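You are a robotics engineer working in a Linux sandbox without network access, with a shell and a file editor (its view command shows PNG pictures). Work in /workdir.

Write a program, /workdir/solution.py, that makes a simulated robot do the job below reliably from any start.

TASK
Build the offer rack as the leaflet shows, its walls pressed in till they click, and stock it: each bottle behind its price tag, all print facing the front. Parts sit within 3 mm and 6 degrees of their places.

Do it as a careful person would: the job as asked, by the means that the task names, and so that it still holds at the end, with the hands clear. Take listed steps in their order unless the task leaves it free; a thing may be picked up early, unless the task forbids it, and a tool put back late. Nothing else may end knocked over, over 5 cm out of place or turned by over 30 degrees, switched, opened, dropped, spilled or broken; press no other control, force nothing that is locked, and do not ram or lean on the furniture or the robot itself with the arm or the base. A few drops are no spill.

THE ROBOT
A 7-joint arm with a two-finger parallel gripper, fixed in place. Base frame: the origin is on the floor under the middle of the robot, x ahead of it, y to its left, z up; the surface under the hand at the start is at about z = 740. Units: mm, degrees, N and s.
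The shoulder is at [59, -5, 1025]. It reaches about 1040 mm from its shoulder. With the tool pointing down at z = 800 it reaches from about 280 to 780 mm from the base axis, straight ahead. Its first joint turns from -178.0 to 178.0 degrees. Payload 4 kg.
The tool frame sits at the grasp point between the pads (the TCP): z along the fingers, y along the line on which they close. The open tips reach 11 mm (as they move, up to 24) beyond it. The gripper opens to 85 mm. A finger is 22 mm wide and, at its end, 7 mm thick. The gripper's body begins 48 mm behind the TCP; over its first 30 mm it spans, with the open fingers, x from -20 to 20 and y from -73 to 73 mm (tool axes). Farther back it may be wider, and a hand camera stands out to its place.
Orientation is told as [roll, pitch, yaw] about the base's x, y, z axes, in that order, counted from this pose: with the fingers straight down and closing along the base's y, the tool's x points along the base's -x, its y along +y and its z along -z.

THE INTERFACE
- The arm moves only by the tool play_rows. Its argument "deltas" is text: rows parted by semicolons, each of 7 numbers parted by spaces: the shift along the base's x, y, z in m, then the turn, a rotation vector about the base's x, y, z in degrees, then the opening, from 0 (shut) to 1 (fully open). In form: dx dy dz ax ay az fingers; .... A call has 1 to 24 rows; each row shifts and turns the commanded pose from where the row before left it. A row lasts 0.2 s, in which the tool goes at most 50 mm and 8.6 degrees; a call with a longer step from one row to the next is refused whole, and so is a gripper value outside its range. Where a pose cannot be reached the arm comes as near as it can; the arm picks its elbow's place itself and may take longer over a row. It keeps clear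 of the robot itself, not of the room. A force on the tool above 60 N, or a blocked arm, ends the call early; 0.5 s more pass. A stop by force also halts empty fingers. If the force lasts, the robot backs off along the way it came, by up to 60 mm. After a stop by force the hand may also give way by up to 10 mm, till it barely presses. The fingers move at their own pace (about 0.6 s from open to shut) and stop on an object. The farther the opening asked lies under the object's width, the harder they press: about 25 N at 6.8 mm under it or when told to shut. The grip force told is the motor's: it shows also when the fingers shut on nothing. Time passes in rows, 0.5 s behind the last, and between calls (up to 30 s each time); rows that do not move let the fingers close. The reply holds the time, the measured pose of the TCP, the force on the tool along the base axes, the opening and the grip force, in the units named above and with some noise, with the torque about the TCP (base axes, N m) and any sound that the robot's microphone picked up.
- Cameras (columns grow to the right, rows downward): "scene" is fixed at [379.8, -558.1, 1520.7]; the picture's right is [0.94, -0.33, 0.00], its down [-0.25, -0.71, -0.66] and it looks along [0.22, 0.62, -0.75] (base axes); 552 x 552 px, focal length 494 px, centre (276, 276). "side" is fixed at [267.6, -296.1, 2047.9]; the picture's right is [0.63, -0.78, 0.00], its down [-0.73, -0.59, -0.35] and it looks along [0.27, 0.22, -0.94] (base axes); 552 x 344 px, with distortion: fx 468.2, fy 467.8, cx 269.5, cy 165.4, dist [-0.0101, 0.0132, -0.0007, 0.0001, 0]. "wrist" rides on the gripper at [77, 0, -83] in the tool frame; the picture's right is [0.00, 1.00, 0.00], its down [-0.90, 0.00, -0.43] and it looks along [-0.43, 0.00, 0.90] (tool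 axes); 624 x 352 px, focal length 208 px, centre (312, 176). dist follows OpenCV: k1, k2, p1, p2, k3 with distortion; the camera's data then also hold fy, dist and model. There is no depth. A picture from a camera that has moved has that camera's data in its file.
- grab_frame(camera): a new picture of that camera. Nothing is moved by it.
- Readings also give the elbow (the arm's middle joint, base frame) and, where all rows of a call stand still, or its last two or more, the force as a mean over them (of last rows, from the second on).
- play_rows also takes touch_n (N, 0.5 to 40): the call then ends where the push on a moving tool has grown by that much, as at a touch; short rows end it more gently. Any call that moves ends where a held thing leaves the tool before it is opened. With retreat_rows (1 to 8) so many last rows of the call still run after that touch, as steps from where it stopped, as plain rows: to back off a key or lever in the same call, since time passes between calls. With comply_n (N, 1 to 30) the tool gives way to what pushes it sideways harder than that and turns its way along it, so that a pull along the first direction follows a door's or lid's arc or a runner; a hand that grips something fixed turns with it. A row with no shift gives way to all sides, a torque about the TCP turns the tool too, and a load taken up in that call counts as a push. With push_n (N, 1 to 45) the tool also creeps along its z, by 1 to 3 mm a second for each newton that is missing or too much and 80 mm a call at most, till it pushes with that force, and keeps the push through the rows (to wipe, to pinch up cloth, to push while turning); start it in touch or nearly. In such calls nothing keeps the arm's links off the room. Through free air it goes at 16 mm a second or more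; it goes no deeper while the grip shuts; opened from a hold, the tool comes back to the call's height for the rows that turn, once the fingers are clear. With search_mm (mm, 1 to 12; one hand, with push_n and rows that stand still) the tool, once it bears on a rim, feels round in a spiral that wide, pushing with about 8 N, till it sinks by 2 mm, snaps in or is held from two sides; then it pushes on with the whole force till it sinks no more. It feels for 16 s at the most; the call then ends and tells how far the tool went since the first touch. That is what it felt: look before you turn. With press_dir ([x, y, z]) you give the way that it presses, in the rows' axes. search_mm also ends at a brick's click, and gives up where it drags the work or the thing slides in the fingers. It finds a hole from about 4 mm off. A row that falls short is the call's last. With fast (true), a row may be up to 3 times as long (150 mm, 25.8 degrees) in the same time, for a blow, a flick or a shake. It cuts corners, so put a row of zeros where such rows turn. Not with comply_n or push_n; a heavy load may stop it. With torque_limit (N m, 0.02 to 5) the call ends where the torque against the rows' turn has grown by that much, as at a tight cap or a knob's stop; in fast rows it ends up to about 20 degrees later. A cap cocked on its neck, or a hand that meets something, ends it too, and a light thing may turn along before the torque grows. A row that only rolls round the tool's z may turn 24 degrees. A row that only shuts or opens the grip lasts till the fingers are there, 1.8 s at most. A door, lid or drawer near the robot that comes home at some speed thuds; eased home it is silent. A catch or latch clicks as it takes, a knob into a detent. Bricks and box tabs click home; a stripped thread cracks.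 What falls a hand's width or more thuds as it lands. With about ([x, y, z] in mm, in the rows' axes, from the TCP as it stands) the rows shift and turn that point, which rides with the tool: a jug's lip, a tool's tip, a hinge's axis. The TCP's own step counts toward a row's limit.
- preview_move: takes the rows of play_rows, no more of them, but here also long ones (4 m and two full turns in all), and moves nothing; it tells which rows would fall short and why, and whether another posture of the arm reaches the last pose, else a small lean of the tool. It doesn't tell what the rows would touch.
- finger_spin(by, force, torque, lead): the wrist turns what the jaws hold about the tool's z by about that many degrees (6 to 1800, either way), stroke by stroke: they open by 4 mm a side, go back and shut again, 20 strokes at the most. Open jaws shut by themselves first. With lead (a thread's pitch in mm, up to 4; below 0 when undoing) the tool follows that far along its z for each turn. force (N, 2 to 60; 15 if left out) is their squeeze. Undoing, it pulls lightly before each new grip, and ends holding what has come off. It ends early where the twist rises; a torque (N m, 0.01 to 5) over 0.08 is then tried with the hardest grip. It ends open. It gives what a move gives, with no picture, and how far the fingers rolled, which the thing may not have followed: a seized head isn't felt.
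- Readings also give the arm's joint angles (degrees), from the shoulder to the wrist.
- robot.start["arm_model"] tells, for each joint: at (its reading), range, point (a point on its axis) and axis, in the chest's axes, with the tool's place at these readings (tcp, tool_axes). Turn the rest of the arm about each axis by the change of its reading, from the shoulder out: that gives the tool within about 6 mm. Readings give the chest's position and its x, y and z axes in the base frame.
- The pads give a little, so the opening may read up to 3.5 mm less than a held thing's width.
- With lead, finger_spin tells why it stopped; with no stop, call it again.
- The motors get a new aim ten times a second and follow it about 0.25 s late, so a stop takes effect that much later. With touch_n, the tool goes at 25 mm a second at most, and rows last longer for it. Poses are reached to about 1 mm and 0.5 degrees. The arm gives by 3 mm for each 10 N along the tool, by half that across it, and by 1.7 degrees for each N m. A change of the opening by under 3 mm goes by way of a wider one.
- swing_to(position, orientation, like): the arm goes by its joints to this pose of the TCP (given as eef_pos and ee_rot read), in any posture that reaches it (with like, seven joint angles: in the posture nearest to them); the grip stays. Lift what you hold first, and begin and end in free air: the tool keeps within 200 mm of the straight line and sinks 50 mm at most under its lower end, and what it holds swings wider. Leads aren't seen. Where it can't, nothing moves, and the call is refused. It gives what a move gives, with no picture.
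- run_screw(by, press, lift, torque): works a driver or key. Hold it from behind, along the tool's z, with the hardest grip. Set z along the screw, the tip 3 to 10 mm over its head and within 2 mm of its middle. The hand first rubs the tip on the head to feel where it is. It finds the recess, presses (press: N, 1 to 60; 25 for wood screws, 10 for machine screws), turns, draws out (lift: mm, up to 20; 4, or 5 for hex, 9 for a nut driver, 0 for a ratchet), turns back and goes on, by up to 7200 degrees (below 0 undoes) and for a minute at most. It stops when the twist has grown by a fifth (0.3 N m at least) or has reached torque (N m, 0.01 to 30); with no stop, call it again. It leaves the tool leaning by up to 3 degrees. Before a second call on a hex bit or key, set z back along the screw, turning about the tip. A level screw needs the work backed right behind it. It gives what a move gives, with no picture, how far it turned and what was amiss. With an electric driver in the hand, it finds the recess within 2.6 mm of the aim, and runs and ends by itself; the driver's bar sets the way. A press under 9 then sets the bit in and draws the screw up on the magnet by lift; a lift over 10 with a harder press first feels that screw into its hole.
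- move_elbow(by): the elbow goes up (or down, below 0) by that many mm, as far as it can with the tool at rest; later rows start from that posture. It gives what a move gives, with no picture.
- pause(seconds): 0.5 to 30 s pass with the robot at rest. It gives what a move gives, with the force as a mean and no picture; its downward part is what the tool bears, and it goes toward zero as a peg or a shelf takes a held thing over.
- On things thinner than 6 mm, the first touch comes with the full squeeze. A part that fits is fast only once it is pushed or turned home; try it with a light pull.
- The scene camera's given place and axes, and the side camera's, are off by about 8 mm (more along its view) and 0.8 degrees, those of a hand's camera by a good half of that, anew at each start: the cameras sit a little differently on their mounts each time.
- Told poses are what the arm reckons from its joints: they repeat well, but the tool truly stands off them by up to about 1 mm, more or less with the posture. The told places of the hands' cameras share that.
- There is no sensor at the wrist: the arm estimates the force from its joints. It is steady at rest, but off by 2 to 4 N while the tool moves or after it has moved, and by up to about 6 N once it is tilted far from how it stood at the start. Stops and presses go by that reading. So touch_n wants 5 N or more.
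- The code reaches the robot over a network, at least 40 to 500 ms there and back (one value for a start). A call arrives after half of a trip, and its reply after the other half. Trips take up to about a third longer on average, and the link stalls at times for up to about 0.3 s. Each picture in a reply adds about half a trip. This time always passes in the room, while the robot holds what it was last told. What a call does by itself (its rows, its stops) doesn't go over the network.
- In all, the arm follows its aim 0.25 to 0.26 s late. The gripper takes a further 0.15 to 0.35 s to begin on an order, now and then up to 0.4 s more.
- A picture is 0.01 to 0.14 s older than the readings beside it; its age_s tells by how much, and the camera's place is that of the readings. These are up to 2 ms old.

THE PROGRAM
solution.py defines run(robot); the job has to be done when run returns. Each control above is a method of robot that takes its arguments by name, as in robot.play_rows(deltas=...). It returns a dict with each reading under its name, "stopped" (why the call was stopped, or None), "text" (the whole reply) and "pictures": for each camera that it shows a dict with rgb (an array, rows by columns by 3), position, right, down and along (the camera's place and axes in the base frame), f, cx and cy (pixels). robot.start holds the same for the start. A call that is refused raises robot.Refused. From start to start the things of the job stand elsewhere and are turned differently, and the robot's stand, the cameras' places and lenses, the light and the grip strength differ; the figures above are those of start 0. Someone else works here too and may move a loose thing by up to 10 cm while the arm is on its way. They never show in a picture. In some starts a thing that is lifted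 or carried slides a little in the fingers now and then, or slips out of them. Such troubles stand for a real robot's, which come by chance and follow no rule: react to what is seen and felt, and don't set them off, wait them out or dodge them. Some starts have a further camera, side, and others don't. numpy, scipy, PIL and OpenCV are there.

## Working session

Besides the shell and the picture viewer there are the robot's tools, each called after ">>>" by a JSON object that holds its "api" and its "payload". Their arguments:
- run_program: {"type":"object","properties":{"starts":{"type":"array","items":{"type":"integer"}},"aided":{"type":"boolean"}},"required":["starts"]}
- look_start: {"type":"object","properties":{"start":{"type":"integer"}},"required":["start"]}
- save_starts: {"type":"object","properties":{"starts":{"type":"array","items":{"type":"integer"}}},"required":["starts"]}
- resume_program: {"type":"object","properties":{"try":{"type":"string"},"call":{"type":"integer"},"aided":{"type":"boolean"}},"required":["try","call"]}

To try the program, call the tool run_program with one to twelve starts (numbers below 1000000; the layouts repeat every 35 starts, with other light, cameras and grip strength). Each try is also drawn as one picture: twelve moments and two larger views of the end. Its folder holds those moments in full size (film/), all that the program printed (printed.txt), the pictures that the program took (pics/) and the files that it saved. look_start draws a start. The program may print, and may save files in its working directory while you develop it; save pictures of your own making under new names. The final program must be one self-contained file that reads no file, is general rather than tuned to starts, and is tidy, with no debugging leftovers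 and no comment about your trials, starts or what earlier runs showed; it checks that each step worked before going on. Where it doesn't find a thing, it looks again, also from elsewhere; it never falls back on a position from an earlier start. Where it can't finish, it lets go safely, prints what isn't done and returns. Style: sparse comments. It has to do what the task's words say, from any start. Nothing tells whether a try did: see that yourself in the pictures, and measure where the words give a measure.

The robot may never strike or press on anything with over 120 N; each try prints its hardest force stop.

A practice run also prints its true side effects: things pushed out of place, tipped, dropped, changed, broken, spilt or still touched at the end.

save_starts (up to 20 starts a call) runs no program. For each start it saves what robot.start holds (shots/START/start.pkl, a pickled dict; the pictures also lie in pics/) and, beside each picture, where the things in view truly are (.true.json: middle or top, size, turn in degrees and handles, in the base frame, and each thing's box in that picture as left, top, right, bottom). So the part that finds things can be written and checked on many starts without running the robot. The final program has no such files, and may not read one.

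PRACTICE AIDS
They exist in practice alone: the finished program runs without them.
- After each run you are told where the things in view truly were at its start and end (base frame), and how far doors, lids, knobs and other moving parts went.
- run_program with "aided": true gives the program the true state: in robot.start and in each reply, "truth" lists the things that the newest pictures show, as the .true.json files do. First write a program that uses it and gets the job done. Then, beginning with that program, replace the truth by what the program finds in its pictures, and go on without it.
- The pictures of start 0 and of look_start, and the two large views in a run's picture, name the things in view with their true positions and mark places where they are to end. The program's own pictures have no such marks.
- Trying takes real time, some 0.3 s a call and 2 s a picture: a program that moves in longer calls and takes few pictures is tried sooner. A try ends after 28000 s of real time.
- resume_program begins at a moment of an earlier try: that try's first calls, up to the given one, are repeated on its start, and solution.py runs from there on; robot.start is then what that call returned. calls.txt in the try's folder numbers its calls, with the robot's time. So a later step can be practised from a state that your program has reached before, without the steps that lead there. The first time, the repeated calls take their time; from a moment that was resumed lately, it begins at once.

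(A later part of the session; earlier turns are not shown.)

```bash
cd /workdir; cat src/c_kin.py src/e_plan.py
```

```text
# ---------------------------------------------------------------- arm and hand model

SHOULDER = np.array([60.0, 0.0, 1024.7])
UPPER_ARM, FOREARM, HAND = 420.8, 314.4, 309.5
CAMERA = Pose(np.array([77.0, 0, -83]), rot(1, -25.5) @ rot(2, 90))
JOINT_LIMITS = np.array([175, 126, 175, 145, 175, 117, 175.0])
JOINT_COMFORT = np.array([20, 20, 20, 8, 20, 14, 20.0])
SWIVELS = np.array([0, 12, -12, 25, -25, 38, -38, 52, -52, 66, -66.0])


def forward(q):
    """Tool pose and elbow place at the joint angles q."""
    upper = rot(2, q[0]) @ rot(1, q[1])
    fore = upper @ rot(2, -q[2]) @ rot(1, q[3])
    tool = fore @ rot(2, -q[4]) @ rot(1, q[5]) @ rot(2, 180 - q[6])
    elbow = SHOULDER + UPPER_ARM * upper[:, 2]
    return Pose(elbow + FOREARM * fore[:, 2] + HAND * tool[:, 2], tool), elbow


@lru_cache(maxsize=256)
def postures(pose):
    """Joint angles for each elbow swivel and wrist side, and how awkward they are (inf: out of range)."""
    reach = pose.p - HAND * pose.R[:, 2] - SHOULDER
    span = np.linalg.norm(reach)
    if not 200 < span < UPPER_ARM + FOREARM - 4:
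        return np.zeros((2 * len(SWIVELS), 7)), np.full(2 * len(SWIVELS), np.inf)
    line = reach / span
    side = unit(np.cross(UP, line))
    along = (span ** 2 + UPPER_ARM ** 2 - FOREARM ** 2) / (2 * span)
    a = np.radians(SWIVELS)[:, None]
    elbow = along * line + np.sqrt(UPPER_ARM ** 2 - along ** 2) * (np.cos(a) * np.cross(line, side) + np.sin(a) * side)

    def aim(v):
        return np.degrees([np.arctan2(v[:, 1], v[:, 0]), np.arccos(np.clip(unit(v)[:, 2], -1, 1))])

    q1, q2 = aim(elbow)
    frame = rot(2, q1) @ rot(1, q2)
    q3, q4 = aim(np.einsum("nij,ni->nj", frame, reach - elbow))
    frame = frame @ rot(2, q3) @ rot(1, q4)
    q5, q6 = aim(pose.R[:, 2] @ frame)
    frame = frame @ rot(2, q5) @ rot(1, q6)
    q7, _ = aim(pose.R[:, 0] @ frame)
    q = np.r_[np.c_[q1, q2, -q3, q4, -q5, q6, wrap(180 - q7)], np.c_[q1, q2, -q3, q4, wrap(180 - q5), -q6, wrap(-q7)]]
    room, bend = JOINT_LIMITS - abs(q), abs(q[:, 5])
    cost = (np.tile(SWIVELS, 2) / 45) ** 2 + 4 * (np.maximum(0, 1 - room / JOINT_COMFORT) ** 2).sum(1)
    cost += 4 * np.maximum(0, 1 - bend / 30) ** 2 + 4 * np.maximum(0, 1 - q[:, 3] / 35) ** 2
    cost += (q[:, 4] / 120) ** 4 + 1.5 * (q[:, 5] < 0)
    return q, np.where((room.min(1) > 3) & (bend > 8), cost, np.inf)


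def posture(*poses):
    """One elbow place that serves all the poses: (awkwardness, joint angles for each)."""
    qs, costs = map(np.array, zip(*map(postures, poses)))
    cost = costs.max(0)
    cost[abs(np.diff(qs, axis=0)).max((0, 2), initial=0) > 60] = np.inf
    best = cost.argmin()
    return cost[best], qs[:, best]


def tip_reach(gap):
    return 24 - 57.15 * (1 - np.sqrt(1 - ((gap / 2 - 5) / 57.15) ** 2))


def hand_boxes(gap):
    """Boxes (low corner, high corner) in the tool frame; y stands for both sides."""
    tip, g = tip_reach(gap), gap / 2
    return np.array([
        [(-11, g, tip - 38), (11, g + 13, tip)],
        [(-15, g, tip - 52), (15, g + 30, tip - 38)],
        [(-20, 6, -58), (20, min(g + 43, 74), tip - 50)],
        [(-20, 0, -95), (20, 74, -58)],
        [(-20, 0, -105), (20, 43, -48)],
        [(-38, 0, -270), (38, 38, -103)],
        [(-59, 0, -123), (-30, 20, -84)],
        [(35, 0, -128), (102, 17, -83)],
        [(30, 0, -170), (82, 47, -143)],
        [(-48, 0, -355), (48, 48, -262)],
    ])


def box_distance(boxes, points):
    outside = np.maximum(np.maximum(boxes[:, :1] - points, points - boxes[:, 1:]), 0)
    return np.sqrt((outside ** 2).sum(2).min(initial=1e6))


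def hand_clearance(tool, gap, points, first=0):
    """Least distance from the hand to the points; far ones count as 60 mm."""
    p = tool.local(points)
    p[:, 1] = abs(p[:, 1])
    near = (p[:, 1] < 135) & (abs(p[:, 0] - 20) < 145) & (p[:, 2] < 85)
    return min(60.0, box_distance(hand_boxes(gap)[first:], p[near]))


def hand_bottom(tool, gap, first=0):
    boxes, up = hand_boxes(gap)[first:], tool.R[2]
    lowest = np.minimum(boxes[:, 0] * up, boxes[:, 1] * up)
    lowest[:, 1] = -boxes[:, 1, 1] * abs(up[1])
    return tool.p[2] + lowest.sum(1).min()


# ---------------------------------------------------------------- planning

HOVER = 42.0
FOOT_GAP = 24.0
JOINT_SWEEP = np.array([1, 1, 0.7, 0.7, 0.4, 0.4, 0.2])
DRAWN_IN = (13, 0, 88, 0, 79)


def strain(tool, gap, obstacles, lift=HOVER):
    """How hard it is for the hand to come down to this pose (inf: it cannot)."""
    cost, _ = posture(tool, tool.raised(lift))
    if not np.isfinite(cost) or hand_bottom(tool, gap) < TABLE + 5 or hand_bottom(tool, gap, 3) < TABLE + 25:
        return np.inf
    fingers, body = hand_clearance(tool, gap, obstacles), hand_clearance(tool, gap, obstacles, first=2)
    if fingers < 1 or body < 4:
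        return np.inf
    return cost + 4 * max(0, 1 - fingers / 9) ** 2 + 12 * max(0, 1 - body / 24) ** 2


def backed(tool, by):
    return tool.shifted(-by * tool.R[:, 2])


def nearby(points, pose, radius=420):
    return points[np.hypot(*(points[:, :2] - pose.p[:2]).T) < radius]


@dataclass(frozen=True, eq=False)
class Pick:
    cost: float
    hold: Pose = None
    entry: Pose = None
    closing: Pose = None
    gap: float = 0.0
    by_foot: bool = False


@dataclass(frozen=True, eq=False)
class Move:
    cost: float
    pick: Pick = None
    goal: Pose = None
    final: bool = True
    pedestal: Thing = None


def tipped(pivot, angle):
    R = rot(0, angle)
    return Pose(pivot - R @ pivot, R)


def plan_pick(part, hold, obstacles):
    """A plate out of upright reach is met with a leaning hand and tipped into line with it."""
    shape, tool = part.shape, part.pose @ hold
    best = Pick(strain(tool, shape.open_gap, obstacles), hold, tool, tool, shape.open_gap)
    if best.cost > 4 and isinstance(shape, Bottle):
        narrow = Pick(strain(tool, shape.release_gap + 2, obstacles) + 2, hold, tool, tool, shape.release_gap + 2)
        return min(best, narrow, key=lambda pick: pick.cost)
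    if best.cost <= 4 or not part.upright:
        return best
    toward = np.sign(part.pose.local(SHOULDER)[1])
    pinch = (shape.height - shape.bite / 2) * UP
    for lean in (10, 18, 26, 34, 42, -10, -18):
        cost = 2.5 + (lean / 17) ** 2
        if cost >= best.cost:
            continue
        angle = -toward * lean
        entry = part.pose @ tipped(pinch, angle) @ hold
        gap = shape.thick + 15 + shape.bite * np.tan(np.radians(abs(lean)))
        cost += strain(entry, gap, obstacles)
        edge = np.array([0, -np.sign(angle) * shape.foot[1] / 2, 0])
        for pivot, extra in ((edge, 0), (pinch, 2)):
            if cost + extra < best.cost:
                leaning = part.pose @ tipped(pivot, angle)
                closing = leaning @ hold
                room = cKDTree(obstacles).query(leaning.apply(shape.skin))[0].min()
                if room > 9 and np.isfinite(strain(closing, gap, obstacles)):
                    best = Pick(cost + extra, hold, entry, closing, gap)
    return best


def best_move(shape, part, goals, at_start, at_goal):
    """The cheapest direct move; with no part or no goals, only the other end counts."""
    best = Move(np.inf)
    for hold, cost in holds(shape):
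        if cost >= best.cost:
            break
        goal = None
        if goals:
            strains = [strain(goal @ hold, shape.release_gap, at_goal, shape.lift) for goal in goals]
            cost, goal = cost + min(strains), goals[np.argmin(strains)]
        if cost < best.cost:
            pick = plan_pick(part, hold, at_start) if part else Pick(0, hold)
            if cost + pick.cost < best.cost:
                best = Move(cost + pick.cost, pick, goal)
    return best


def free_spots(world, part, reach):
    """Bare places on the table with this much room round them, easiest to reach first."""
    spots = world.bare_table(reach + 6)
    others = world.obstacles(part)
    spots = spots[cKDTree(others[:, :2]).query(spots)[0] > reach + 12]
    radial = np.hypot(*spots.T)
    return spots[np.argsort(abs(radial - 560) + 0.25 * np.hypot(*(spots - part.pose.p[:2]).T))]


def rest_for(world, part, hold, then=None):
    """Where a part in this hold can be stood on the table, to be taken by the hold `then`."""
    shape, obstacles = part.shape, world.obstacles(part)
    best, tried = (np.inf, None), []
    for spot in free_spots(world, part, shape.radius):
        if any(np.hypot(*(spot - other)) < 45 for other in tried):
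            continue
        tried.append(spot)
        near = nearby(obstacles, flat(*spot, 0))
        for yaw in range(0, 360, 20):
            rest = flat(*spot, yaw)
            cost = strain(rest @ hold, shape.open_gap, near)
            if then is not None and cost < best[0]:
                cost += strain(rest @ then, shape.open_gap, near)
            best = min(best, (cost, rest), key=lambda option: option[0])
        if best[0] < 0.4 * len(tried) or len(tried) > 25:
            break
    return best


def plan_righting(world, part):
    """A lying plate is taken by its foot and stood on a bottle's cap, which leaves room for a level hand."""
    best, around = Move(np.inf), nearby(world.obstacles(part), part.pose)
    pedestals = [(thing, nearby(world.obstacles(part, thing), thing.pose)) for thing in world.things
                 if isinstance(thing.shape, Bottle) and thing.upright and thing.pose.p[2] < TABLE + 5]
    for hold, pick_cost, x in part.shape.foot_holds():
        tool = part.pose @ hold
        pick_cost += strain(tool.raised(4), FOOT_GAP, around) if tool.R[2, 2] < -0.5 else np.inf
        for (bottle, near), yaw in product(pedestals, range(0, 360, 15)):
            if pick_cost >= best.cost:
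                break
            rest = flat(*bottle.pose.p[:2], yaw, TABLE + Bottle.height) @ flat(np.sign(x) * BESIDE_CAP - x, 0, 0, 0)
            level = rest @ hold
            cost = pick_cost + posture(level, level.raised(30), backed(level, 40))[0]
            if cost < best.cost and world.in_working_space(backed(level, HAND).p):
                above_caps = near[near[:, 2] > rest.p[2] + 3]
                room = min(hand_clearance(level, FOOT_GAP, near), hand_clearance(backed(level, 40), FOOT_GAP, near),
                           cKDTree(above_caps).query(rest.apply(part.shape.skin))[0].min())
                cost += 12 * max(0, 1 - room / 24) ** 2 if room > 5 else np.inf
                if cost < best.cost:
                    best = Move(cost, Pick(pick_cost, hold, tool, tool, FOOT_GAP, True), rest, False, bottle)
    return best


def plan_move(world, part, place):
    """Straight to the place, or first to a rest from which it can be taken in a better hold."""
    shape, obstacles = part.shape, world.obstacles(part)
    goals = ways(shape, world.plinth.pose @ place)
    at_start, at_goal = nearby(obstacles, part.pose), nearby(obstacles, goals[0])
    best = Move(np.inf)
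    if part.upright:
        best = best_move(shape, part, goals, at_start, at_goal)
    elif isinstance(shape, Plate) and part.pose.R[2, 2] < 0.87:
        best = plan_righting(world, part)
    if best.cost < 6:
        return best
    put = best_move(shape, None, goals, None, at_goal)
    take = best_move(shape, part, None, at_start, None)
    cost = put.cost + take.cost + 5 * part.upright
    if cost < best.cost:
        rest_cost, rest = rest_for(world, part, take.pick.hold, put.pick.hold)
        if cost + rest_cost < best.cost:
            return Move(cost + rest_cost, take.pick, rest, False)
    return best


def placing_costs(world, plinth):
    """How hard each step is with the plinth at this pose."""
    around = nearby(world.obstacles(world.plinth, *world.seated), plinth)
    rack = plinth.apply(PLINTH.skin)
    for shape, place in STEPS:
        if not world.part_at(place):
            yield best_move(shape, None, ways(shape, plinth @ place), None, np.vstack([around, rack])).cost
        rack = np.vstack([rack, (plinth @ place).apply(shape.skin)])


def plinth_holds(world):
    """Holds with one fingertip in the middle pocket and one in a side pocket, or on a wall."""
    if not world.seated:
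        for x, flip, tilt in product((-29.5, 29.5), (90, 270), (0, 10, -10)):
            R = rot(0, tilt) @ rot(2, flip) @ TOOL_DOWN
            tip = np.array([x, 7.5, PLINTH_TOP - 6.5 + 11 * abs(R[1, 2])])
            yield Pose(tip - tip_reach(46) * R[:, 2], R), 51.5, 46, (tilt / 10) ** 2
    for wall in world.seated:
        if wall.shape in (FENCE, DIVIDER):
            for hold, cost in holds(wall.shape)[:30]:
                yield wall.place @ hold, wall.shape.open_gap, wall.shape.thick, cost


def plan_shift(world):
    """(hold, gap, width, pose) to slide the plinth to if some place is beyond reach, else None."""
    here = world.plinth.pose
    if max(placing_costs(world, here), default=0) < 11:
        return None
    obstacles = world.obstacles(world.plinth, *world.seated)
    tree, table = cKDTree(obstacles[:, :2]), cKDTree(world.bare_table(4))
    room = min(14.0, tree.query(here.apply(PLINTH.skin)[:, :2])[0].min() - 1)
    inward = bearing(SHOULDER - here.p)
    grips = list(plinth_holds(world))
    for reach in (44, 75, 110):
        best = (np.inf, None)
        for heading, turn in product((0, 35, -35, 65, -65), (0, 22, -22)):
            step = np.r_[rot(2, inward + heading) @ (reach, 0, 0), 0, 0, turn]
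            way = np.vstack([here.stepped(step * t).apply(PLINTH.skin)[:, :2] for t in (0.3, 0.6, 1)])
            there = here.stepped(step)
            outline = there.apply(PLINTH.skin)
            fresh = box_distance_each(here.local(outline)) > 15
            if tree.query(way)[0].min() < room or table.query(outline[fresh, :2])[0].max(initial=0) > 18:
                continue
            grip_cost, grip = min(
                ((cost + strain(here @ hold, gap, obstacles) + strain(there @ hold, gap, obstacles),
                  (hold, gap, width)) for hold, gap, width, cost in grips),
                key=lambda option: option[0], default=(np.inf, None))
            total = grip_cost + abs(turn) / 8
            for cost in placing_costs(world, there):
                total += cost if cost < 11 else np.inf
                if total >= best[0]:
                    break
            if total < best[0]:
                best = (total, grip + (there,))
        if best[1]:
            return best[1]
    return None


def box_distance_each(points):
    return np.hypot(*np.maximum(abs(points[:, :2]) - np.divide(PLINTH.size, 2), 0).T)


def sight(tool, points, normals, blockers):
    """How well the wrist camera sees each of these points of a surface."""
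    camera = tool @ CAMERA
    x, y, depth = camera.local(points).T
    clear = (abs(x) < 1.3 * depth) & (-0.75 * depth < y) & (y < 0.08 * depth)
    for thing in blockers:
        eye = thing.pose.local(camera.p)
        rays = thing.pose.local(points) - eye
        for solid in thing.shape.solids:
            clear &= solid.hit(eye, rays) > 0.98
    return clear * np.maximum(dot(normals, unit(camera.p - points)), 0) * np.minimum(200 / depth, 1.1) ** 2


def viewpoints(world, thing, near):
    """Free poses, if possible like the pose `near`, of which each adds most to what is seen of the thing."""
    shape, obstacles = thing.shape, nearby(world.obstacles(), thing.pose, 600)
    points, areas, paints = (part[:150] for part in shape.patches)
    weights = np.ones(len(points))
    if isinstance(shape, Bottle) and world.over_rack(thing.middle):
        weights += 6 * (paints == shape.colour) * (points[:, 2] < 55) * (points[:, 1] < -14)
    points, normals = thing.pose.apply(points), unit(areas) @ thing.pose.R.T
    blockers = [other for other in world.others(thing) if np.linalg.norm(other.middle - thing.middle) < 170 + other.shape.radius]
    q_near = posture(near)[1][0]
    outward = rot(2, bearing(thing.middle))
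    level = rot(2, bearing(-near.R[:, 0])) @ TOOL_DOWN
    leans = [outward @ rot(1, lean) @ outward.T for lean in (0, -22, 18)]
    turns = [near.R] + [lean @ rot(2, turn) @ level for lean in leans for turn in range(0, 360, 45)]
    offsets = (35, 75, 110), (35, -75, 110), (25, 120, 90), (25, -120, 90), (35, 0, 120), (-15, 60, 130), (-15, -60, 130)
    options = []
    for R, offset, further in product(turns, offsets, (0, 65)):
        tool = Pose(thing.middle - R @ np.add(offset, (0, 0, further + max(0, shape.height / 2 - 35))), R)
        q, cost = postures(tool)
        options.append(((cost + abs(q - q_near) @ JOINT_SWEEP / 25).min(), tool))
    options.sort(key=lambda option: option[0])
    free = ((cost, tool) for cost, tool in options if cost < 16 and hand_bottom(tool, 85) > TABLE + 50
            and hand_clearance(tool, 85, obstacles) > 22)
    options = [(cost, tool, sight(tool, points, normals, blockers)) for cost, tool in islice(free, 120)]
    seen = np.zeros(len(points))
    while options:
        gains = [np.average(np.sqrt(seen + more), weights=weights) - 0.022 * cost for cost, _, more in options]
        _, tool, more = options[np.argmax(gains)]
        seen += more
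        options = [option for option in options if np.linalg.norm((option[1] @ CAMERA).p - (tool @ CAMERA).p) > 70]
        yield tool


class Route:
    """Finds a clear way for the hand and what it holds."""

    def __init__(self, obstacles, gap, load=None):
        self.obstacles, self.gap = obstacles, gap
        self.tree = cKDTree(obstacles)
        self.load = np.zeros((0, 3)) if load is None else load[::3]

    def bottom(self, tool):
        return tool.apply(self.load)[:, 2].min(initial=hand_bottom(tool, self.gap))

    def clearance(self, tool):
        load = self.tree.query(tool.apply(self.load), distance_upper_bound=60)[0].min(initial=60)
        return min(load, hand_clearance(tool, self.gap, self.obstacles), self.bottom(tool) - TABLE)

    def clear(self, tools, margin):
        """The margin holds throughout, save where an end of the way is itself tighter."""
        run = np.cumsum([0] + [np.linalg.norm(a.p - b.p) for a, b in zip(tools, tools[1:])])
        need = np.minimum(0.6 * self.clearance(tools[0]) + 0.15 * np.maximum(run - 40, 0), margin)
        need = np.minimum(0.6 * self.clearance(tools[-1]) + 0.15 * np.maximum(run[-1] - run - 40, 0), need)
        coarse_first = sorted(range(len(tools)), key=lambda k: -(k & -k))
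        return all(self.clearance(tools[k]) >= need[k] for k in coarse_first)

    def line_clear(self, a, b, margin=12):
        step = a.step_to(b)
        samples = int(np.linalg.norm(step[:3]) / 12 + np.linalg.norm(step[3:]) / 5) + 2
        return self.clear([a.stepped(step * t) for t in np.linspace(0, 1, samples)], margin)

    def exits(self, tool):
        """Ways from this pose into open air, shortest first; each is a list of poses."""
        frame = 38 * rot(2, bearing(tool.p - SHOULDER))
        tight, limit = min(14.0, 0.85 * self.clearance(tool)), posture(tool)[0] + 7
        lean = np.cross(tool.R[:, 2], -UP)
        order = count()
        queue, seen = [(0.0, next(order), (0, 0, 0, 0), [])], set()
        while queue and len(seen) < 900:
            cost, _, cell, way = heappop(queue)
            if cell in seen:
                continue
            pose = tool.stepped(np.r_[frame @ cell[:3], 8 * cell[3] * unit(lean)])
            if way and (posture(way[-1], pose)[0] > limit or self.clearance(pose) < tight):
                seen.add(cell)
                continue
            if way and not self.line_clear(way[-1], pose):
                continue
            seen.add(cell)
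            way = way + [pose]
            if self.bottom(pose) > TABLE + 108 and self.clearance(pose) > 16:
                yield way
            for step in product((-1, 0, 1), (-1, 0, 1), (0, 1), range(1 + (8 * cell[3] + 5 < tool.lean))):
                length = np.hypot(*step[:2]) + 0.35 * step[2] + 1.5 * step[3]
                heappush(queue, (cost + length, next(order), tuple(np.add(cell, step)), way))

    def shortened(self, way):
        far = next((k for k in range(len(way) - 1, 1, -1) if self.line_clear(way[0], way[k])), 1)
        return way[:1] + (self.shortened(way[far:]) if len(way) > 1 else [])

    def swing_clear(self, qa, qb):
        tools = [forward(q)[0] for q in np.linspace(qa, qb, int(abs(qb - qa) @ JOINT_SWEEP / 2.5) + 3)]
        return min(map(self.bottom, tools)) > TABLE + 100 and self.clear(tools, 32)

    def find(self, start, q_start, goal, q_goal):
        """(poses to rise by, joint angles to swing through, poses to come down by), as low as is safe."""
        outs, ins = self.exits(start), self.exits(goal)
        out, into = next(outs, None), next(ins, None)
        for height in (0, 140, 175, 210, 245, 280):
            while out and self.bottom(out[-1]) < TABLE + height:
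                out = next(outs, None)
            while into and self.bottom(into[-1]) < TABLE + height:
                into = next(ins, None)
            if not out or not into:
                break
            path = [nearest_posture(out[-1], q_start), nearest_posture(into[-1], q_goal)]
            if self.swing_clear(*path):
                return self.shortened(out), path, self.shortened(into)[::-1]
        ends = [self.draw_in(start, q_start), self.draw_in(goal, q_goal)]
        if None in ends or not self.swing_clear(ends[0][2], ends[1][2]):
            return None
        return ends[0][0], [*ends[0][1:], *ends[1][:0:-1]], ends[1][0][::-1]

    def draw_in(self, tool, like):
        """A way out and on to a posture high up near the robot."""
        for way in islice(self.exits(tool), 150):
            q = nearest_posture(way[-1], like)
            hub = np.r_[q[0], DRAWN_IN, q[6]]
            if self.swing_clear(q, hub):
                return self.shortened(way), q, hub
        return None


def nearest_posture(tool, like):
    q, cost = postures(tool)
    return q[np.argmin(abs(q - like).sum(1) + np.where(np.isfinite(cost), cost, 1e4))]
```

```bash
cd /workdir; cat src/d3_world.py
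```

```text
# ---------------------------------------------------------------- what stands where

CELL = 6.0
GROUND = np.dstack([*np.mgrid[200:1250:CELL, -650:900:CELL], np.full((175, 259), TABLE)])
STOCK = ((HEADER, 1), (LUTEIN, 2), (IRON, 2), (FENCE, 1), (DIVIDER, 3), (LUTEIN_TAG, 1), (IRON_TAG, 1))
SURE, LIKELY = 0.55, 0.38


def table_top(views):
    """The table, and which cells of the ground it covers."""
    wood = np.zeros(GROUND.shape[:2])
    for view in views:
        row, column, clear = view.index(*view.project(GROUND))
        wood += clear * view.odds[WOOD, row, column]
    wood = cv2.morphologyEx(np.uint8(wood > 0.8), cv2.MORPH_OPEN, np.ones((3, 3)))
    _, pieces, stats, _ = cv2.connectedComponentsWithStats(wood)
    outline = cv2.convexHull(cv2.findNonZero(np.uint8(pieces == 1 + stats[1:, cv2.CC_STAT_AREA].argmax())))
    outline = cv2.approxPolyDP(outline, 1, True)
    table = Thing(Table(GROUND[outline[:, 0, 1], outline[:, 0, 0]]), HERE)
    return table, cv2.fillConvexPoly(np.zeros_like(wood), outline, 1) > 0


def sightings(shape, backdrops, table, limit):
    """Points over the table where several views show the shape's colour and nothing known has it."""
    heights = np.array([5, 17, 30, 45, 62, 82, 104.0])
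    points = GROUND[table] + heights[:, None, None] * UP
    votes, seen = np.zeros((2, *points.shape[:2]))
    for backdrop in backdrops:
        view = backdrop.view
        known = backdrop.known[shape.colour]
        colour = view.odds[shape.colour] * ~known
        pixels, depth = view.project(points)
        row, column, clear = view.index(pixels, depth)
        clear &= (backdrop.depth[row // 2, column // 2] > depth - 3) & ~known[row, column]
        votes += clear * cv2.dilate(colour, np.ones((5, 5)))[row, column]
        seen += clear
    votes /= seen + 1.5
    best, level = np.zeros((2, *table.shape))
    best[table], level[table] = votes.max(0), heights[votes.argmax(0)]
    own, wide = (cv2.GaussianBlur(best, (0, 0), shape.radius / CELL * share) for share in (0.25, 1.0))
    best = (best > 0.42) * (1 + best + own - wide)
    while best.any() and limit:
        cell = np.unravel_index(best.argmax(), best.shape)
        yield GROUND[cell] + level[cell] * UP
        best[np.linalg.norm(GROUND - GROUND[cell], axis=2) < 0.55 * shape.radius + 12] = 0
        limit -= 1


def scatter(shape, point, rest, number):
    """Random poses that put a patch of the shape's colour at the point, or over it if it is to rest so."""
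    points, _, paints = shape.patches
    if rest:
        R = rot(2, RANDOM.uniform(0, 360, number)) @ rest.R
    else:
        R = Rotation.from_quat(RANDOM.normal(size=(number, 4))).as_matrix()
    p = point - np.einsum("nij,nj->ni", R, RANDOM.choice(points[paints == shape.colour], number))
    if rest:
        p[:, 2] = rest.p[2]
    return Pose(p, R)


def clutter(backdrops, known, table):
    """The height to which each cell is taken by something unknown."""
    known = cKDTree(known)
    maps = []
    for backdrop in backdrops:
        odds = backdrop.view.odds[:, ::2, ::2]
        free = odds[WOOD] + odds[FLOOR] + (backdrop.paint > WOOD) * np.take_along_axis(odds, backdrop.paint[None], 0)[0]
        rim = cv2.morphologyEx(np.uint8(backdrop.paint + 1), cv2.MORPH_GRADIENT, np.ones((3, 3))) > 0
        maps.append((cv2.erode(free, np.ones((2, 2))), rim))
    height = np.zeros(table.shape)
    for z in range(4, 290, 12):
        cells = cv2.dilate(np.uint8(height >= z - 24), np.ones((3, 3))).astype(bool) & table if z > 24 else table
        points = GROUND[cells] + z * UP
        taken, seen = np.zeros((2, len(points)))
        for backdrop, (free, rim) in zip(backdrops, maps):
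            pixels, depth = backdrop.view.project(points)
            row, column, clear = backdrop.view.index(pixels, depth)
            at = row // 2, column // 2
            clear &= (backdrop.depth[at] > depth + 2) & ~rim[at]
            taken += clear * (1 - free[at])
            seen += clear
        taken = taken > 0.62 * seen + 0.6
        taken[taken] = known.query(points[taken], distance_upper_bound=11)[0] > 11
        height[cells] = np.where(taken, z + 8, height[cells])
    return height


class World:
    def __init__(self):
        self.things, self.plinth = [], None
        self.tint = self.mount = self.table = self.top = None
        self.clutter = np.zeros((1, 3))
        self.room = np.zeros(GROUND.shape[:2])

    @property
    def seated(self):
        return [thing for thing in self.things if thing.place]

    def part_at(self, place):
        return next((thing for thing in self.seated if np.linalg.norm(thing.place.p - place.p) < 8), None)

    def place_near(self, thing, distance, angle):
        """The open place that this thing stands at, to within so many mm and degrees, or None."""
        for shape, place in STEPS:
            if shape is thing.shape and self.part_at(place) in (None, thing):
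                for way in ways(shape, place):
                    off = (self.plinth.pose @ way).step_to(thing.pose)
                    if np.linalg.norm(off[:3]) < distance and np.linalg.norm(off[3:]) < angle:
                        return way
        return None

    def over_rack(self, point, margin=0):
        return box_distance_each(self.plinth.pose.local(point[None]))[0] <= margin

    def others(self, *skip):
        return [thing for thing in self.things if thing not in skip]

    def scene(self, *skip):
        return [self.table, *self.others(*skip)]

    def backdrops(self, views, *skip):
        return [Backdrop(view, self.scene(*skip)) for view in views]

    def obstacles(self, *skip):
        return np.vstack([self.clutter] + [thing.skin for thing in self.others(*skip)])

    def bare_table(self, margin):
        """Points of the table that lie this far from its edge and from anything unknown."""
        return GROUND[::2, ::2][self.room[::2, ::2] > margin][:, :2]

    def in_working_space(self, point):
        """It lies over the table, or between the table and the robot."""
        corners = np.vstack([self.table.shape.corners[:, :2], SHOULDER[:2]])
        return cv2.pointPolygonTest(cv2.convexHull(corners.astype(np.float32)), point[:2].tolist(), False) > 0

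    def move_rack(self, pose):
        motion = pose @ self.plinth.pose.inverse()
        for thing in (self.plinth, *self.seated):
            thing.pose = motion @ thing.pose

    def view(self, picture, tool, gap):
        view = View(picture, tool, gap, self.tint, self.mount)
        self.tint = view.tint
        return view

    # ------------------------------------------------------------ finding

    def supports(self, point):
        """The levels on which something seen at this point may rest."""
        levels = [TABLE]
        for thing in self.things:
            if thing is self.plinth and self.over_rack(point, 15):
                levels += [TABLE + PLINTH_TOP, TABLE + SEAT]
            elif isinstance(thing.shape, Bottle) and thing.upright and np.hypot(*(thing.pose.p - point)[:2]) < 70:
                levels += [thing.pose.p[2] + Bottle.height]
        return levels

    def find(self, shape, views, guesses=(), levels=None):
        """The likeliest further thing of this shape in the views, or None. One that has stayed put is favoured."""
        backdrops = self.backdrops(views)
        sure, thing = self.best_fit(shape, backdrops, guesses, LEVEL)
        sure += 0.15 * (sure > LIKELY)
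        if sure < 0.75:
            points = list(sightings(shape, backdrops, self.top, 20))
            starts = [scatter(shape, point, rest.raised(level), 1500 if shape.radius > 100 else 500)
                      for point in points for rest, level in product(shape.rests(), levels or self.supports(point))]
            sure, thing = max((sure, thing), self.best_fit(shape, backdrops, starts, LEVEL), key=lambda fit: fit[0])
        if sure < SURE and not levels:
            starts = [scatter(shape, point, None, 3000) for point in points] + ([thing.pose] if thing else [])
            sure_askew, askew = self.best_fit(shape, backdrops, starts, FREE)
            if sure_askew > sure + 0.08:
                sure, thing = sure_askew, askew
        return thing if sure > LIKELY else None

    def best_fit(self, shape, backdrops, starts, freedom):
        middle, views = shape.height / 2 * UP, [backdrop.view for backdrop in backdrops]
        freedom = freedom * np.repeat([max(shape.radius / 60, 0.6), 1], 3)
        rough = [search(shape.patches, backdrops, start, freedom, (7, 4), middle) for start in starts]
        rough = [Thing(shape, pose, askew=freedom.all()) for score, pose in rough if score > 0]
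        rough.sort(key=lambda thing: -quality(backdrops, thing))
        fits, tried = [(0, None)], []
        for thing in rough:
            steps = [thing.pose.step_to(other) for other in tried]
            if len(tried) < 10 and all(np.linalg.norm(step[:3]) > 8 or np.linalg.norm(step[3:]) > 20 for step in steps):
                tried.append(thing.pose)
                spreads = (6, 4, 3, 2, 1.2) if freedom.all() else (3, 1.5)
                thing.pose = search(shape.patches, backdrops, thing.pose, freedom, spreads, middle)[1]
                refine(views, [thing], self.scene(), 4 * freedom)
                if self.could_be(thing):
                    fits.append((quality(backdrops, thing), thing))
        return max(fits, key=lambda fit: fit[0])

    def could_be(self, thing):
        """It rests on something and reaches into nothing."""
        skin, table = thing.skin, self.table.shape
        gaps = {other: other.shape.distance(other.pose.local(skin)).min() for other in self.things}
        if gaps.get(self.plinth, 1) < 0:
            gaps[self.plinth] = min(gaps[self.plinth] + FOOT, 0)
        gaps[self.table] = thing.pose.apply(thing.shape.corners)[:, 2].min() - TABLE
        rests = self.plinth not in gaps or any(gap < 7 for other, gap in gaps.items() if other.shape not in (LEAFLET, HEADER))
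        return rests and min(gaps.values()) > -6 and table.distance(np.r_[thing.middle[:2], TABLE - 10]) < -6

    def find_plinth(self, views, seated):
        """The plinth's pose, or None. While it is bare, only its pockets tell the front."""
        shape = Rack([(thing.shape, thing.place) for thing in seated]) if seated else PLINTH
        found = self.find(shape, views, [self.plinth.pose] if self.plinth else [], [TABLE])
        if found is None or seated:
            return found and found.pose
        ways = [Thing(PLINTH, found.pose @ flat(0, 0, turn, 0)) for turn in (0, 90, 180, 270)]
        for way in ways:
            refine(views, [way], self.scene(), 4 * LEVEL)
        backdrops = self.backdrops(views)
        return max(ways, key=lambda way: pocket_contrast(backdrops, way)).pose

    def find_all(self, views):
        """Find everything anew; returns the shapes of which one is missing."""
        before, seated, self.things = self.things, self.seated, []
        self.table, self.top = table_top(views)
        leaflets = [thing.pose for thing in before if thing.shape is LEAFLET]
        self.things += filter(None, [self.find(LEAFLET, views, leaflets, [TABLE])])
        pose = self.find_plinth(views, seated)
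        if pose is None:
            self.things = before
            return [PLINTH]
        self.plinth = self.plinth or Thing(PLINTH, pose)
        self.things += [self.plinth, *seated]
        self.move_rack(pose)
        if self.mount is None:
            self.calibrate(views)
        self.track_rack(views)
        self.things = self.others(*(thing for thing in seated if self.absent(views, thing)))
        rack = [self.plinth, *self.seated]
        self.things += filter(None, [self.find(LEAFLET, views, leaflets, [TABLE])])
        missing = []
        for shape, number in STOCK:
            guesses = [thing.pose for thing in before if thing.shape is shape and thing not in rack and not thing.askew]
            for _ in range(number - sum(thing.shape is shape for thing in rack)):
                thing = self.find(shape, views, guesses)
                if thing:
                    self.things.append(thing)
                else:
                    missing.append(shape)
        for thing in self.others(*rack):
            refine(views, [thing], self.scene(thing), 3 * thing.freedom)
            if isinstance(thing.shape, Bottle):
                self.turn_by_label(views, thing, 0)
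        height = clutter(self.backdrops(views), np.vstack([thing.skin for thing in self.things]), self.top)
        self.clutter = np.vstack([GROUND[0, :1], *(GROUND[height > z] + (z + 4) * UP for z in range(4, 290, 12))])
        self.room = CELL * cv2.distanceTransform(np.uint8(self.top & (height == 0)), cv2.DIST_L2, 5)
        return missing

    def calibrate(self, views):
        """Solve for the camera's seat on its mount together with the plinth's pose."""
        mount, plinth = np.zeros(6), self.plinth
        if self.mount:
            mount = HERE.step_to(self.mount)
        for reach in (9, 7, 5, 4, 3, 2, 2):
            rows = []
            for view in views:
                outline = Outline(Backdrop(view, self.scene(plinth)), plinth)
                if len(outline.points):
                    by_camera = -outline.leverage(view.camera.p) @ np.kron(np.eye(2), view.camera.R)
                    rows.append(np.c_[by_camera, outline.leverage(plinth.middle), np.transpose(outline.match(reach))])
            rows = np.vstack(rows)
            spread = np.r_[3, 3, 6, 0.5, 0.5, 0.5, 10 * LEVEL]
            step = solve(rows[:, :12], rows[:, 12], rows[:, 13], spread, reach / 4, np.r_[mount, np.zeros(6)])
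            mount += step[:6]
            self.mount = HERE.stepped(mount)
            self.move_rack(about(plinth.middle, step[6:]) @ plinth.pose)
            for view in views:
                view.remount(self.mount)

    # ------------------------------------------------------------ keeping track

    def track_rack(self, views):
        """Follow the rack through a small shift; False if it is not there."""
        plinth, before = self.plinth, self.plinth.pose
        rack = [plinth] + [thing for thing in self.seated if thing.shape.clicks]
        refine(views, rack, self.scene(*rack), 3 * LEVEL, (6, 3.5, 2, 2))
        for thing in self.seated:
            if thing not in rack:
                thing.pose = plinth.pose @ before.inverse() @ thing.pose
        return quality(self.backdrops(views, plinth), plinth) > LIKELY

    def refit(self, backdrops, thing, trial):
        """The trial thing moved to its best fit close by, and the quality of that."""
        shape, spreads = trial.shape, (3, 3, 2, 2, 1.5, 1) if trial.askew else (3, 2, 2, 1.2)
        _, trial.pose = search(shape.patches, backdrops, trial.pose, trial.freedom, spreads, shape.height / 2 * UP)
        refine([backdrop.view for backdrop in backdrops], [trial], self.scene(thing), 3 * trial.freedom)
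        return quality(backdrops, trial), trial

    def track(self, views, thing):
        """Follow a loose thing through a small shift; False if it is not there."""
        shape, backdrops = thing.shape, self.backdrops(views, thing)
        turns = (HERE, HALF_TURN) if isinstance(shape, Plate) and shape.panel and not thing.place else (HERE,)
        sure, fit = max((self.refit(backdrops, thing, replace(thing, pose=thing.pose @ turn)) for turn in turns),
                        key=lambda option: option[0])
        if sure < SURE + 0.05:
            sure_askew, askew = self.refit(backdrops, thing, replace(fit, askew=True))
            if sure_askew > sure + 0.1:
                sure, fit = sure_askew, askew
        there = sure > (0.25 if self.over_rack(thing.middle) else LIKELY)
        if there:
            thing.pose, thing.askew = fit.pose, fit.askew
        return there

    def turn_by_label(self, views, bottle, sure, within=180):
        """Take the bottle's turn from its label if that fits so well."""
        turn, fit = read_label(self.backdrops(views, bottle), bottle, within)
        if fit > sure:
            bottle.pose = bottle.pose @ flat(0, 0, turn, 0)
        return fit > sure

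    def tally(self, views, thing):
        """The shares of the thing's surface that are in sight, that show its paint and that show wood."""
        return sum(backdrop.tally(thing) for backdrop in self.backdrops(views, thing)) / thing.shape.area

    def absent(self, views, thing):
        """A tag or bottle of the rack does not show where it should."""
        seen, right, _ = self.tally(views, thing)
        return not thing.shape.clicks and right < 0.3 * (seen - 0.05)

    def vanished(self, views, *skip):
        """The things in whose place the views show bare table."""
        tallies = {thing: self.tally(views, thing) for thing in self.others(*skip)}
        return [thing for thing, (seen, _, wood) in tallies.items() if wood > 0.6 * seen + 0.08 and not self.track(views, thing)]
```

```bash
cd /workdir; cat src/f_arm.py src/g_job.py
```

```text
# ---------------------------------------------------------------- arm control

class Mishap(Exception):
    """A step did not go as planned; it may be tried again."""


class Arm:
    def __init__(self, robot):
        self.robot, self.reply = robot, robot.start
        self.aim, self.gap = self.pose, 85.0
        self.part = self.hold = None
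        self.snapped = False

    @property
    def pose(self):
        turn = Rotation.from_euler("xyz", self.reply["ee_rot"], degrees=True).as_matrix()
        return Pose(np.array(self.reply["eef_pos"], float), turn @ TOOL_DOWN)

    @property
    def joints(self):
        return np.array(self.reply["joint angles"], float)

    @property
    def opening(self):
        return float(self.reply["finger_gap"])

    def holding(self, width):
        return max(1.2, width - 6) < self.opening < width + 3

    def note(self, reply):
        self.reply = reply
        self.snapped |= any(word in str(reply.get("heard", "")) for word in ("snap", "click"))
        if reply["stopped"]:
            self.aim = self.pose
        if self.part and not self.holding(self.part.shape.width):
            name, self.part = self.part.shape.name, None
            raise Mishap(f"the {name} slipped out of the fingers")

    def rows(self, steps, **options):
        text = ";".join(" ".join(f"{v:.6f}" for v in (*step[:3] / 1000, *step[3:], self.gap / 85)) for step in steps)
        self.note(self.robot.play_rows(deltas=text, **options))
        return self.reply["stopped"]

    def still(self, rows=1, **options):
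        return self.rows([np.zeros(6)] * rows, **options)

    def grip(self, gap):
        self.gap = gap
        self.still()

    def slide(self, goal, pace=36, **options):
        """Straight to the goal; returns why the arm stopped early, if it did."""
        step = self.aim.step_to(goal)
        left = int(max(np.linalg.norm(step[:3]) / pace, np.linalg.norm(step[3:]) / 8)) + 1
        step = step / left
        while left:
            rows = min(left, 24)
            left -= rows
            self.aim = self.aim.stepped(step * rows)
            if self.rows([step] * rows, **options):
                return self.reply["stopped"]
        return None

    def near(self, goal, distance=2.0, angle=1.2):
        off = self.pose.step_to(goal)
        return np.linalg.norm(off[:3]) < distance and np.linalg.norm(off[3:]) < angle

    def go(self, goal, pace=36):
        """Straight to the goal through free air."""
        for _ in range(3):
            stopped = self.slide(goal, pace)
            if self.near(goal):
                return
            self.aim = self.pose
            if stopped and np.linalg.norm(self.reply["force"]) > 15:
                break
        if not self.near(goal, 6, 4):
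            raise Mishap("the arm fell short of its pose")

    def lower(self, goal, force=8):
        """Slowly to the goal; returns the height that was left when something was felt."""
        self.slide(goal, 4, touch_n=force)
        return self.pose.p[2] - goal.p[2]

    def press(self, force, **options):
        self.still(5, push_n=force, press_dir=[0, 0, -1], **options)
        self.aim = self.pose

    def rise(self, by):
        self.slide(self.aim.raised(by), 14)
        self.aim = self.aim if self.near(self.aim) else self.pose

    def jump(self, goal, like):
        turn = Rotation.from_matrix(goal.R @ TOOL_DOWN).as_euler("xyz", degrees=True)
        reply = self.robot.swing_to(position=goal.p.tolist(), orientation=turn.tolist(), like=like.tolist())
        self.aim = goal
        self.note(reply)

    def swing(self, qa, qb, goal=None, depth=0):
        """By the joints from qa to qb, in shorter hops where the robot refuses a long one."""
        goal = goal or forward(qb)[0]
        try:
            self.jump(goal, qb)
        except self.robot.Refused:
            if depth == 3:
                self.go(goal)
            else:
                self.swing(qa, (qa + qb) / 2, None, depth + 1)
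                self.swing((qa + qb) / 2, qb, goal, depth + 1)

    def route(self, obstacles):
        load = self.hold.local(self.part.shape.skin) if self.part else None
        return Route(obstacles, min(85.0, self.opening), load)

    def travel(self, goal, obstacles, then=None):
        """To any pose by a clear way, in a posture that also suits the pose `then`."""
        cost, qs = posture(goal, then or goal)
        if not np.isfinite(cost):
            cost, qs = posture(goal)
        if not np.isfinite(cost):
            raise Mishap("a pose is out of reach")
        route = self.route(obstacles)
        step = self.aim.step_to(goal)
        if (abs(qs[0] - self.joints).max() < 32 and np.linalg.norm(step[:2]) < 170
                and route.line_clear(self.aim, goal)):
            return self.go(goal)
        way = route.find(self.aim, self.joints, goal, qs[0])
        if way is None:
            raise Mishap("no clear way was found")
        out, path, into = way
        for pose in out[1:]:
            self.go(pose)
        for k in range(1, len(path)):
            self.swing(path[k - 1], path[k], into[0] if k == len(path) - 1 else None)
        for pose in into:
            if not self.near(pose):
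                self.go(pose)

# ---------------------------------------------------------------- the job

# Survey poses: distance and bearing from the base, height, turn about the tool, outward tilt.
SURVEY = ((450, 48, 1060, -28, 0), (450, 17, 1060, -28, 0), (450, -14, 1060, -28, 0),
          (690, -6, 1070, 180, 12), (690, 18, 1070, 180, 12), (690, 42, 1070, 180, 12))
WIDER_SURVEY = ((600, 60, 1060, -90, 0), (600, 32, 1060, -90, 0), (600, 4, 1060, -90, 0),
                (520, -28, 1060, -90, 0), (400, 0, 1040, 180, -8), (400, 38, 1040, 180, -8))


def survey_pose(distance, heading, height, turn, tilt):
    return Pose(rot(2, heading) @ (distance, 0, height), rot(2, heading) @ rot(1, -tilt) @ rot(2, turn) @ TOOL_DOWN)


class Job:
    def __init__(self, robot):
        self.robot, self.arm, self.world = robot, Arm(robot), World()

    def look(self):
        arm = self.arm
        picture = self.robot.grab_frame(camera="wrist")["pictures"]["wrist"]
        return self.world.view(picture, arm.pose, arm.opening, arm.part, arm.hold)

    def travel(self, goal, then=None):
        self.arm.travel(goal, self.world.obstacles(self.arm.part), then)

    def open_hand(self, gap):
        if abs(self.arm.gap - gap) >= 3:
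            self.arm.grip(gap)

    def views_from(self, poses):
        views = []
        for pose in poses:
            try:
                self.travel(pose)
            except Mishap:
                continue
            views.append(self.look())
        return views

    # ------------------------------------------------------------ looking

    def survey(self):
        """Find everything from high up, and from further places if something is missing."""
        self.open_hand(85)
        views = self.views_from(survey_pose(*place) for place in SURVEY)
        if not self.world.find_all(views):
            views += self.views_from(survey_pose(*place) for place in WIDER_SURVEY)
            self.world.find_all(views)
        if self.world.plinth is None:
            raise Mishap("the plinth was not found")
        return views

    def calibrate(self, views):
        """The plinth seen with the hand turned four ways tells how the camera sits on its mount."""
        plinth = self.world.plinth.pose
        frame = flat(*plinth.p[:2], bearing(plinth.p))
        route = self.arm.route(self.world.obstacles())
        poses = []
        for turn, x, y in ((180, -40, -50), (90, 0, -10), (-90, -80, 20), (-25, -30, 60)):
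            for height, tilt in product((170, 215, 260), (8, 25, -10)):
                pose = frame @ Pose(np.array([x - tilt, y, height]), rot(1, -tilt) @ rot(2, turn) @ TOOL_DOWN)
                if posture(pose)[0] < 4 and route.clearance(pose) > 30:
                    poses.append(pose)
                    break
        self.world.calibrate(views + self.views_from(poses))

    def vantage(self, tool, back, side):
        """A free pose drawn back from this one and to its side, or None."""
        route = self.arm.route(self.world.obstacles(self.arm.part))
        inward = unit((SHOULDER - tool.p) * (1, 1, 0))
        for further, share, pull in product((0, 35, 75), (1, 0.6), (0, 30, -30, 60)):
            pose = (tool @ Pose(np.array([0, side * share, -back - further]), np.eye(3))).shifted(pull * inward)
            if posture(pose, tool)[0] < posture(tool)[0] + 3 and route.clearance(pose) > 18:
                return pose
        return None

    def examine(self, thing, tool):
        """Look at a thing from both sides of the pose in which it is to be taken."""
        back, side = (62, 105) if isinstance(thing.shape, Bottle) else (85, 70)
        poses = [pose for pose in (self.vantage(tool, back, side), self.vantage(tool, back, -side)) if pose]
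        poses.sort(key=lambda pose: np.linalg.norm(pose.p - self.arm.aim.p))
        return self.views_from(poses)

    def confirm(self, views, *things):
        """Measure these things afresh, and make sure that nothing else in sight has been moved."""
        missing = self.world.update(views, things)
        if missing:
            raise Mishap("not where it was: " + ", ".join(thing.shape.name for thing in missing))

    # ------------------------------------------------------------ handling

    def plan(self, parts, place):
        move, part = min(((plan_move(self.world, part, place), part) for part in parts),
                         key=lambda option: option[0].cost)
        if move.pick is None:
            raise Mishap(f"the {part.shape.name} cannot be reached")
        return move, part

    def take(self, parts, place):
        """Pick up the handiest of these parts; returns the move that it was picked up for."""
        arm = self.arm
        move, part = self.plan(parts, place)
        self.open_hand(max(move.pick.gap, 60))
        views = self.examine(part, move.pick.entry)
        self.confirm(views, part)
        move, _ = self.plan([part], place)
        pick, planned = move.pick, part.pose
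        self.open_hand(pick.gap)
        self.travel(pick.entry.raised(HOVER), pick.closing)
        self.confirm(views + [self.look()], part)
        drift = part.pose @ planned.inverse()
        if np.linalg.norm(part.pose.p - planned.p) > 5 or abs(drift.yaw) > 8:
            raise Mishap(f"the {part.shape.name} has shifted")
        entry, closing = drift @ pick.entry, drift @ pick.closing
        if not arm.near(entry.raised(HOVER), 1.2):
            arm.go(entry.raised(HOVER))
        if arm.lower(entry, 10) > 4:
            arm.rise(HOVER)
            raise Mishap(f"the fingers met something above the {part.shape.name}")
        if not arm.near(closing):
            arm.slide(closing, 6)
        self.close_on(part, part.pose.inverse() @ entry if pick.entry is pick.closing else pick.hold)
        return move

    def close_on(self, part, hold):
        arm, gap = self.arm, self.arm.gap
        arm.grip(part.shape.width + 7)
        arm.grip(0)
        if not arm.holding(part.shape.width):
            arm.grip(gap)
            arm.rise(HOVER)
            raise Mishap(f"the fingers missed the {part.shape.name}")
        arm.part, arm.hold, part.place = part, hold, None
        arm.rise(HOVER)

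    def let_go(self, pose, gap):
        arm = self.arm
        part, arm.part = arm.part, None
        part.pose = pose
        arm.grip(gap)
        arm.rise(HOVER)

    def check_hold(self, view):
        """Measure how the part sits in the fingers now."""
        arm = self.arm
        hold = self.world.hold_seen(view, arm.part, arm.hold)
        if hold is None:
            raise Mishap(f"the {arm.part.shape.name} is not seen in the fingers")
        arm.hold = hold

    def stand(self, rest):
        """Stand the held part on the table."""
        arm = self.arm
        self.travel((rest @ arm.hold).raised(HOVER), rest @ arm.hold)
        view = self.look()
        self.check_hold(view)
        self.confirm([view])
        goal = rest @ arm.hold
        arm.go(goal.raised(14))
        arm.lower(goal.raised(-4), 6)
        self.let_go(rest, arm.part.shape.open_gap)

    def put(self, place, flipped):
        """Bring the held part to its place in the rack and let go of it there."""
        arm, world = self.arm, self.world
        part, shape = arm.part, arm.part.shape
        place_as_held = place @ HALF_TURN if flipped else place
        bottle = isinstance(shape, Bottle)

        def goal():
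            return world.plinth.pose @ place_as_held @ arm.hold

        front = -world.plinth.pose.R[:, 1]
        for away in (22, 14, 7, 0):
            wait = goal().raised(shape.lift).shifted(away * front * (shape.lift > HOVER))
            if posture(goal(), wait)[0] < posture(goal())[0] + 6:
                break
        self.travel(wait, goal())
        view = self.look()
        self.check_hold(view)
        self.confirm([view], world.plinth)
        if not np.isfinite(strain(goal(), shape.release_gap, nearby(world.obstacles(part), goal()))):
            raise Mishap(f"the {shape.name} is badly held for its place")
        arm.go(goal().raised(shape.lift))
        if bottle:
            self.set_down(goal())
        else:
            self.insert(goal())
        part.place = place_as_held
        self.let_go(world.plinth.pose @ place_as_held, shape.release_gap)

    def set_down(self, goal):
        if self.arm.lower(goal.raised(-5), 6) > 10:
            self.arm.rise(60)
            raise Mishap("the bottle met something on its way down")

    def insert(self, goal):
        """Feel the foot into its pocket, and press a wall till it clicks."""
        arm, shape = self.arm, self.arm.part.shape
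        arm.snapped = False
        if arm.lower(goal.raised(FOOT + 4), 7) > 3:
            arm.rise(45)
            raise Mishap(f"the {shape.name} met something on its way down")
        for _ in range(2):
            if arm.lower(goal.raised(-3), 7) < 3 + FOOT / 2:
                break
            arm.press(14, search_mm=4)
            if arm.pose.p[2] - goal.p[2] < FOOT / 2:
                break
        for force in (14, 20, 26) if shape.clicks else (8,):
            if not arm.snapped:
                arm.press(force)
        depth = arm.pose.p[2] - goal.p[2]
        if not arm.snapped and (shape.clicks or depth > 3):
            arm.rise(45)
            raise Mishap(f"the {shape.name} did not go home")

    def shift_plinth(self):
        """Slide the plinth nearer if some place on it is beyond the arm."""
        arm, world = self.arm, self.world
        shift = plan_shift(world)
        if shift is None:
            return
        hold, gap, width, there = shift
        self.open_hand(gap)
        self.travel((world.plinth.pose @ hold).raised(75), world.plinth.pose @ hold)
        self.confirm([self.look()], world.plinth)
        grip = world.plinth.pose @ hold
        arm.go(grip.raised(30))
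        if arm.lower(grip) < 3:
            arm.grip(0)
            if arm.holding(width):
                arm.slide(there @ hold, 5)
                world.move_rack(there)
            arm.grip(gap)
        arm.rise(75)
        self.confirm([self.look()], world.plinth)

    # ------------------------------------------------------------ the steps

    def install(self, shape, place):
        world = self.world
        parts = [thing for thing in world.things if thing.shape is shape and thing.place is None]
        if not parts:
            raise Mishap(f"no {shape.name} was found")
        move = self.take(parts, place)
        if not move.final:
            self.stand(move.goal)
            return
        part = self.arm.part
        self.put(place, abs(wrap(move.goal.yaw - (world.plinth.pose @ place).yaw)) > 90)
        self.confirm(self.examine(part, self.arm.aim.raised(-HOVER)), world.plinth)

    def recover(self):
        arm = self.arm
        if arm.part:
            _, rest = rest_for(self.world, arm.part, arm.hold)
            self.stand(rest)
        self.survey()

    def run(self):
        self.calibrate(self.survey())
        self.shift_plinth()
        for shape, place in STEPS:
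            for _ in range(5):
                try:
                    self.install(shape, place)
                except Mishap as mishap:
                    print(mishap)
                    self.recover()
                if self.world.part_at(place):
                    break
            else:
                return
```

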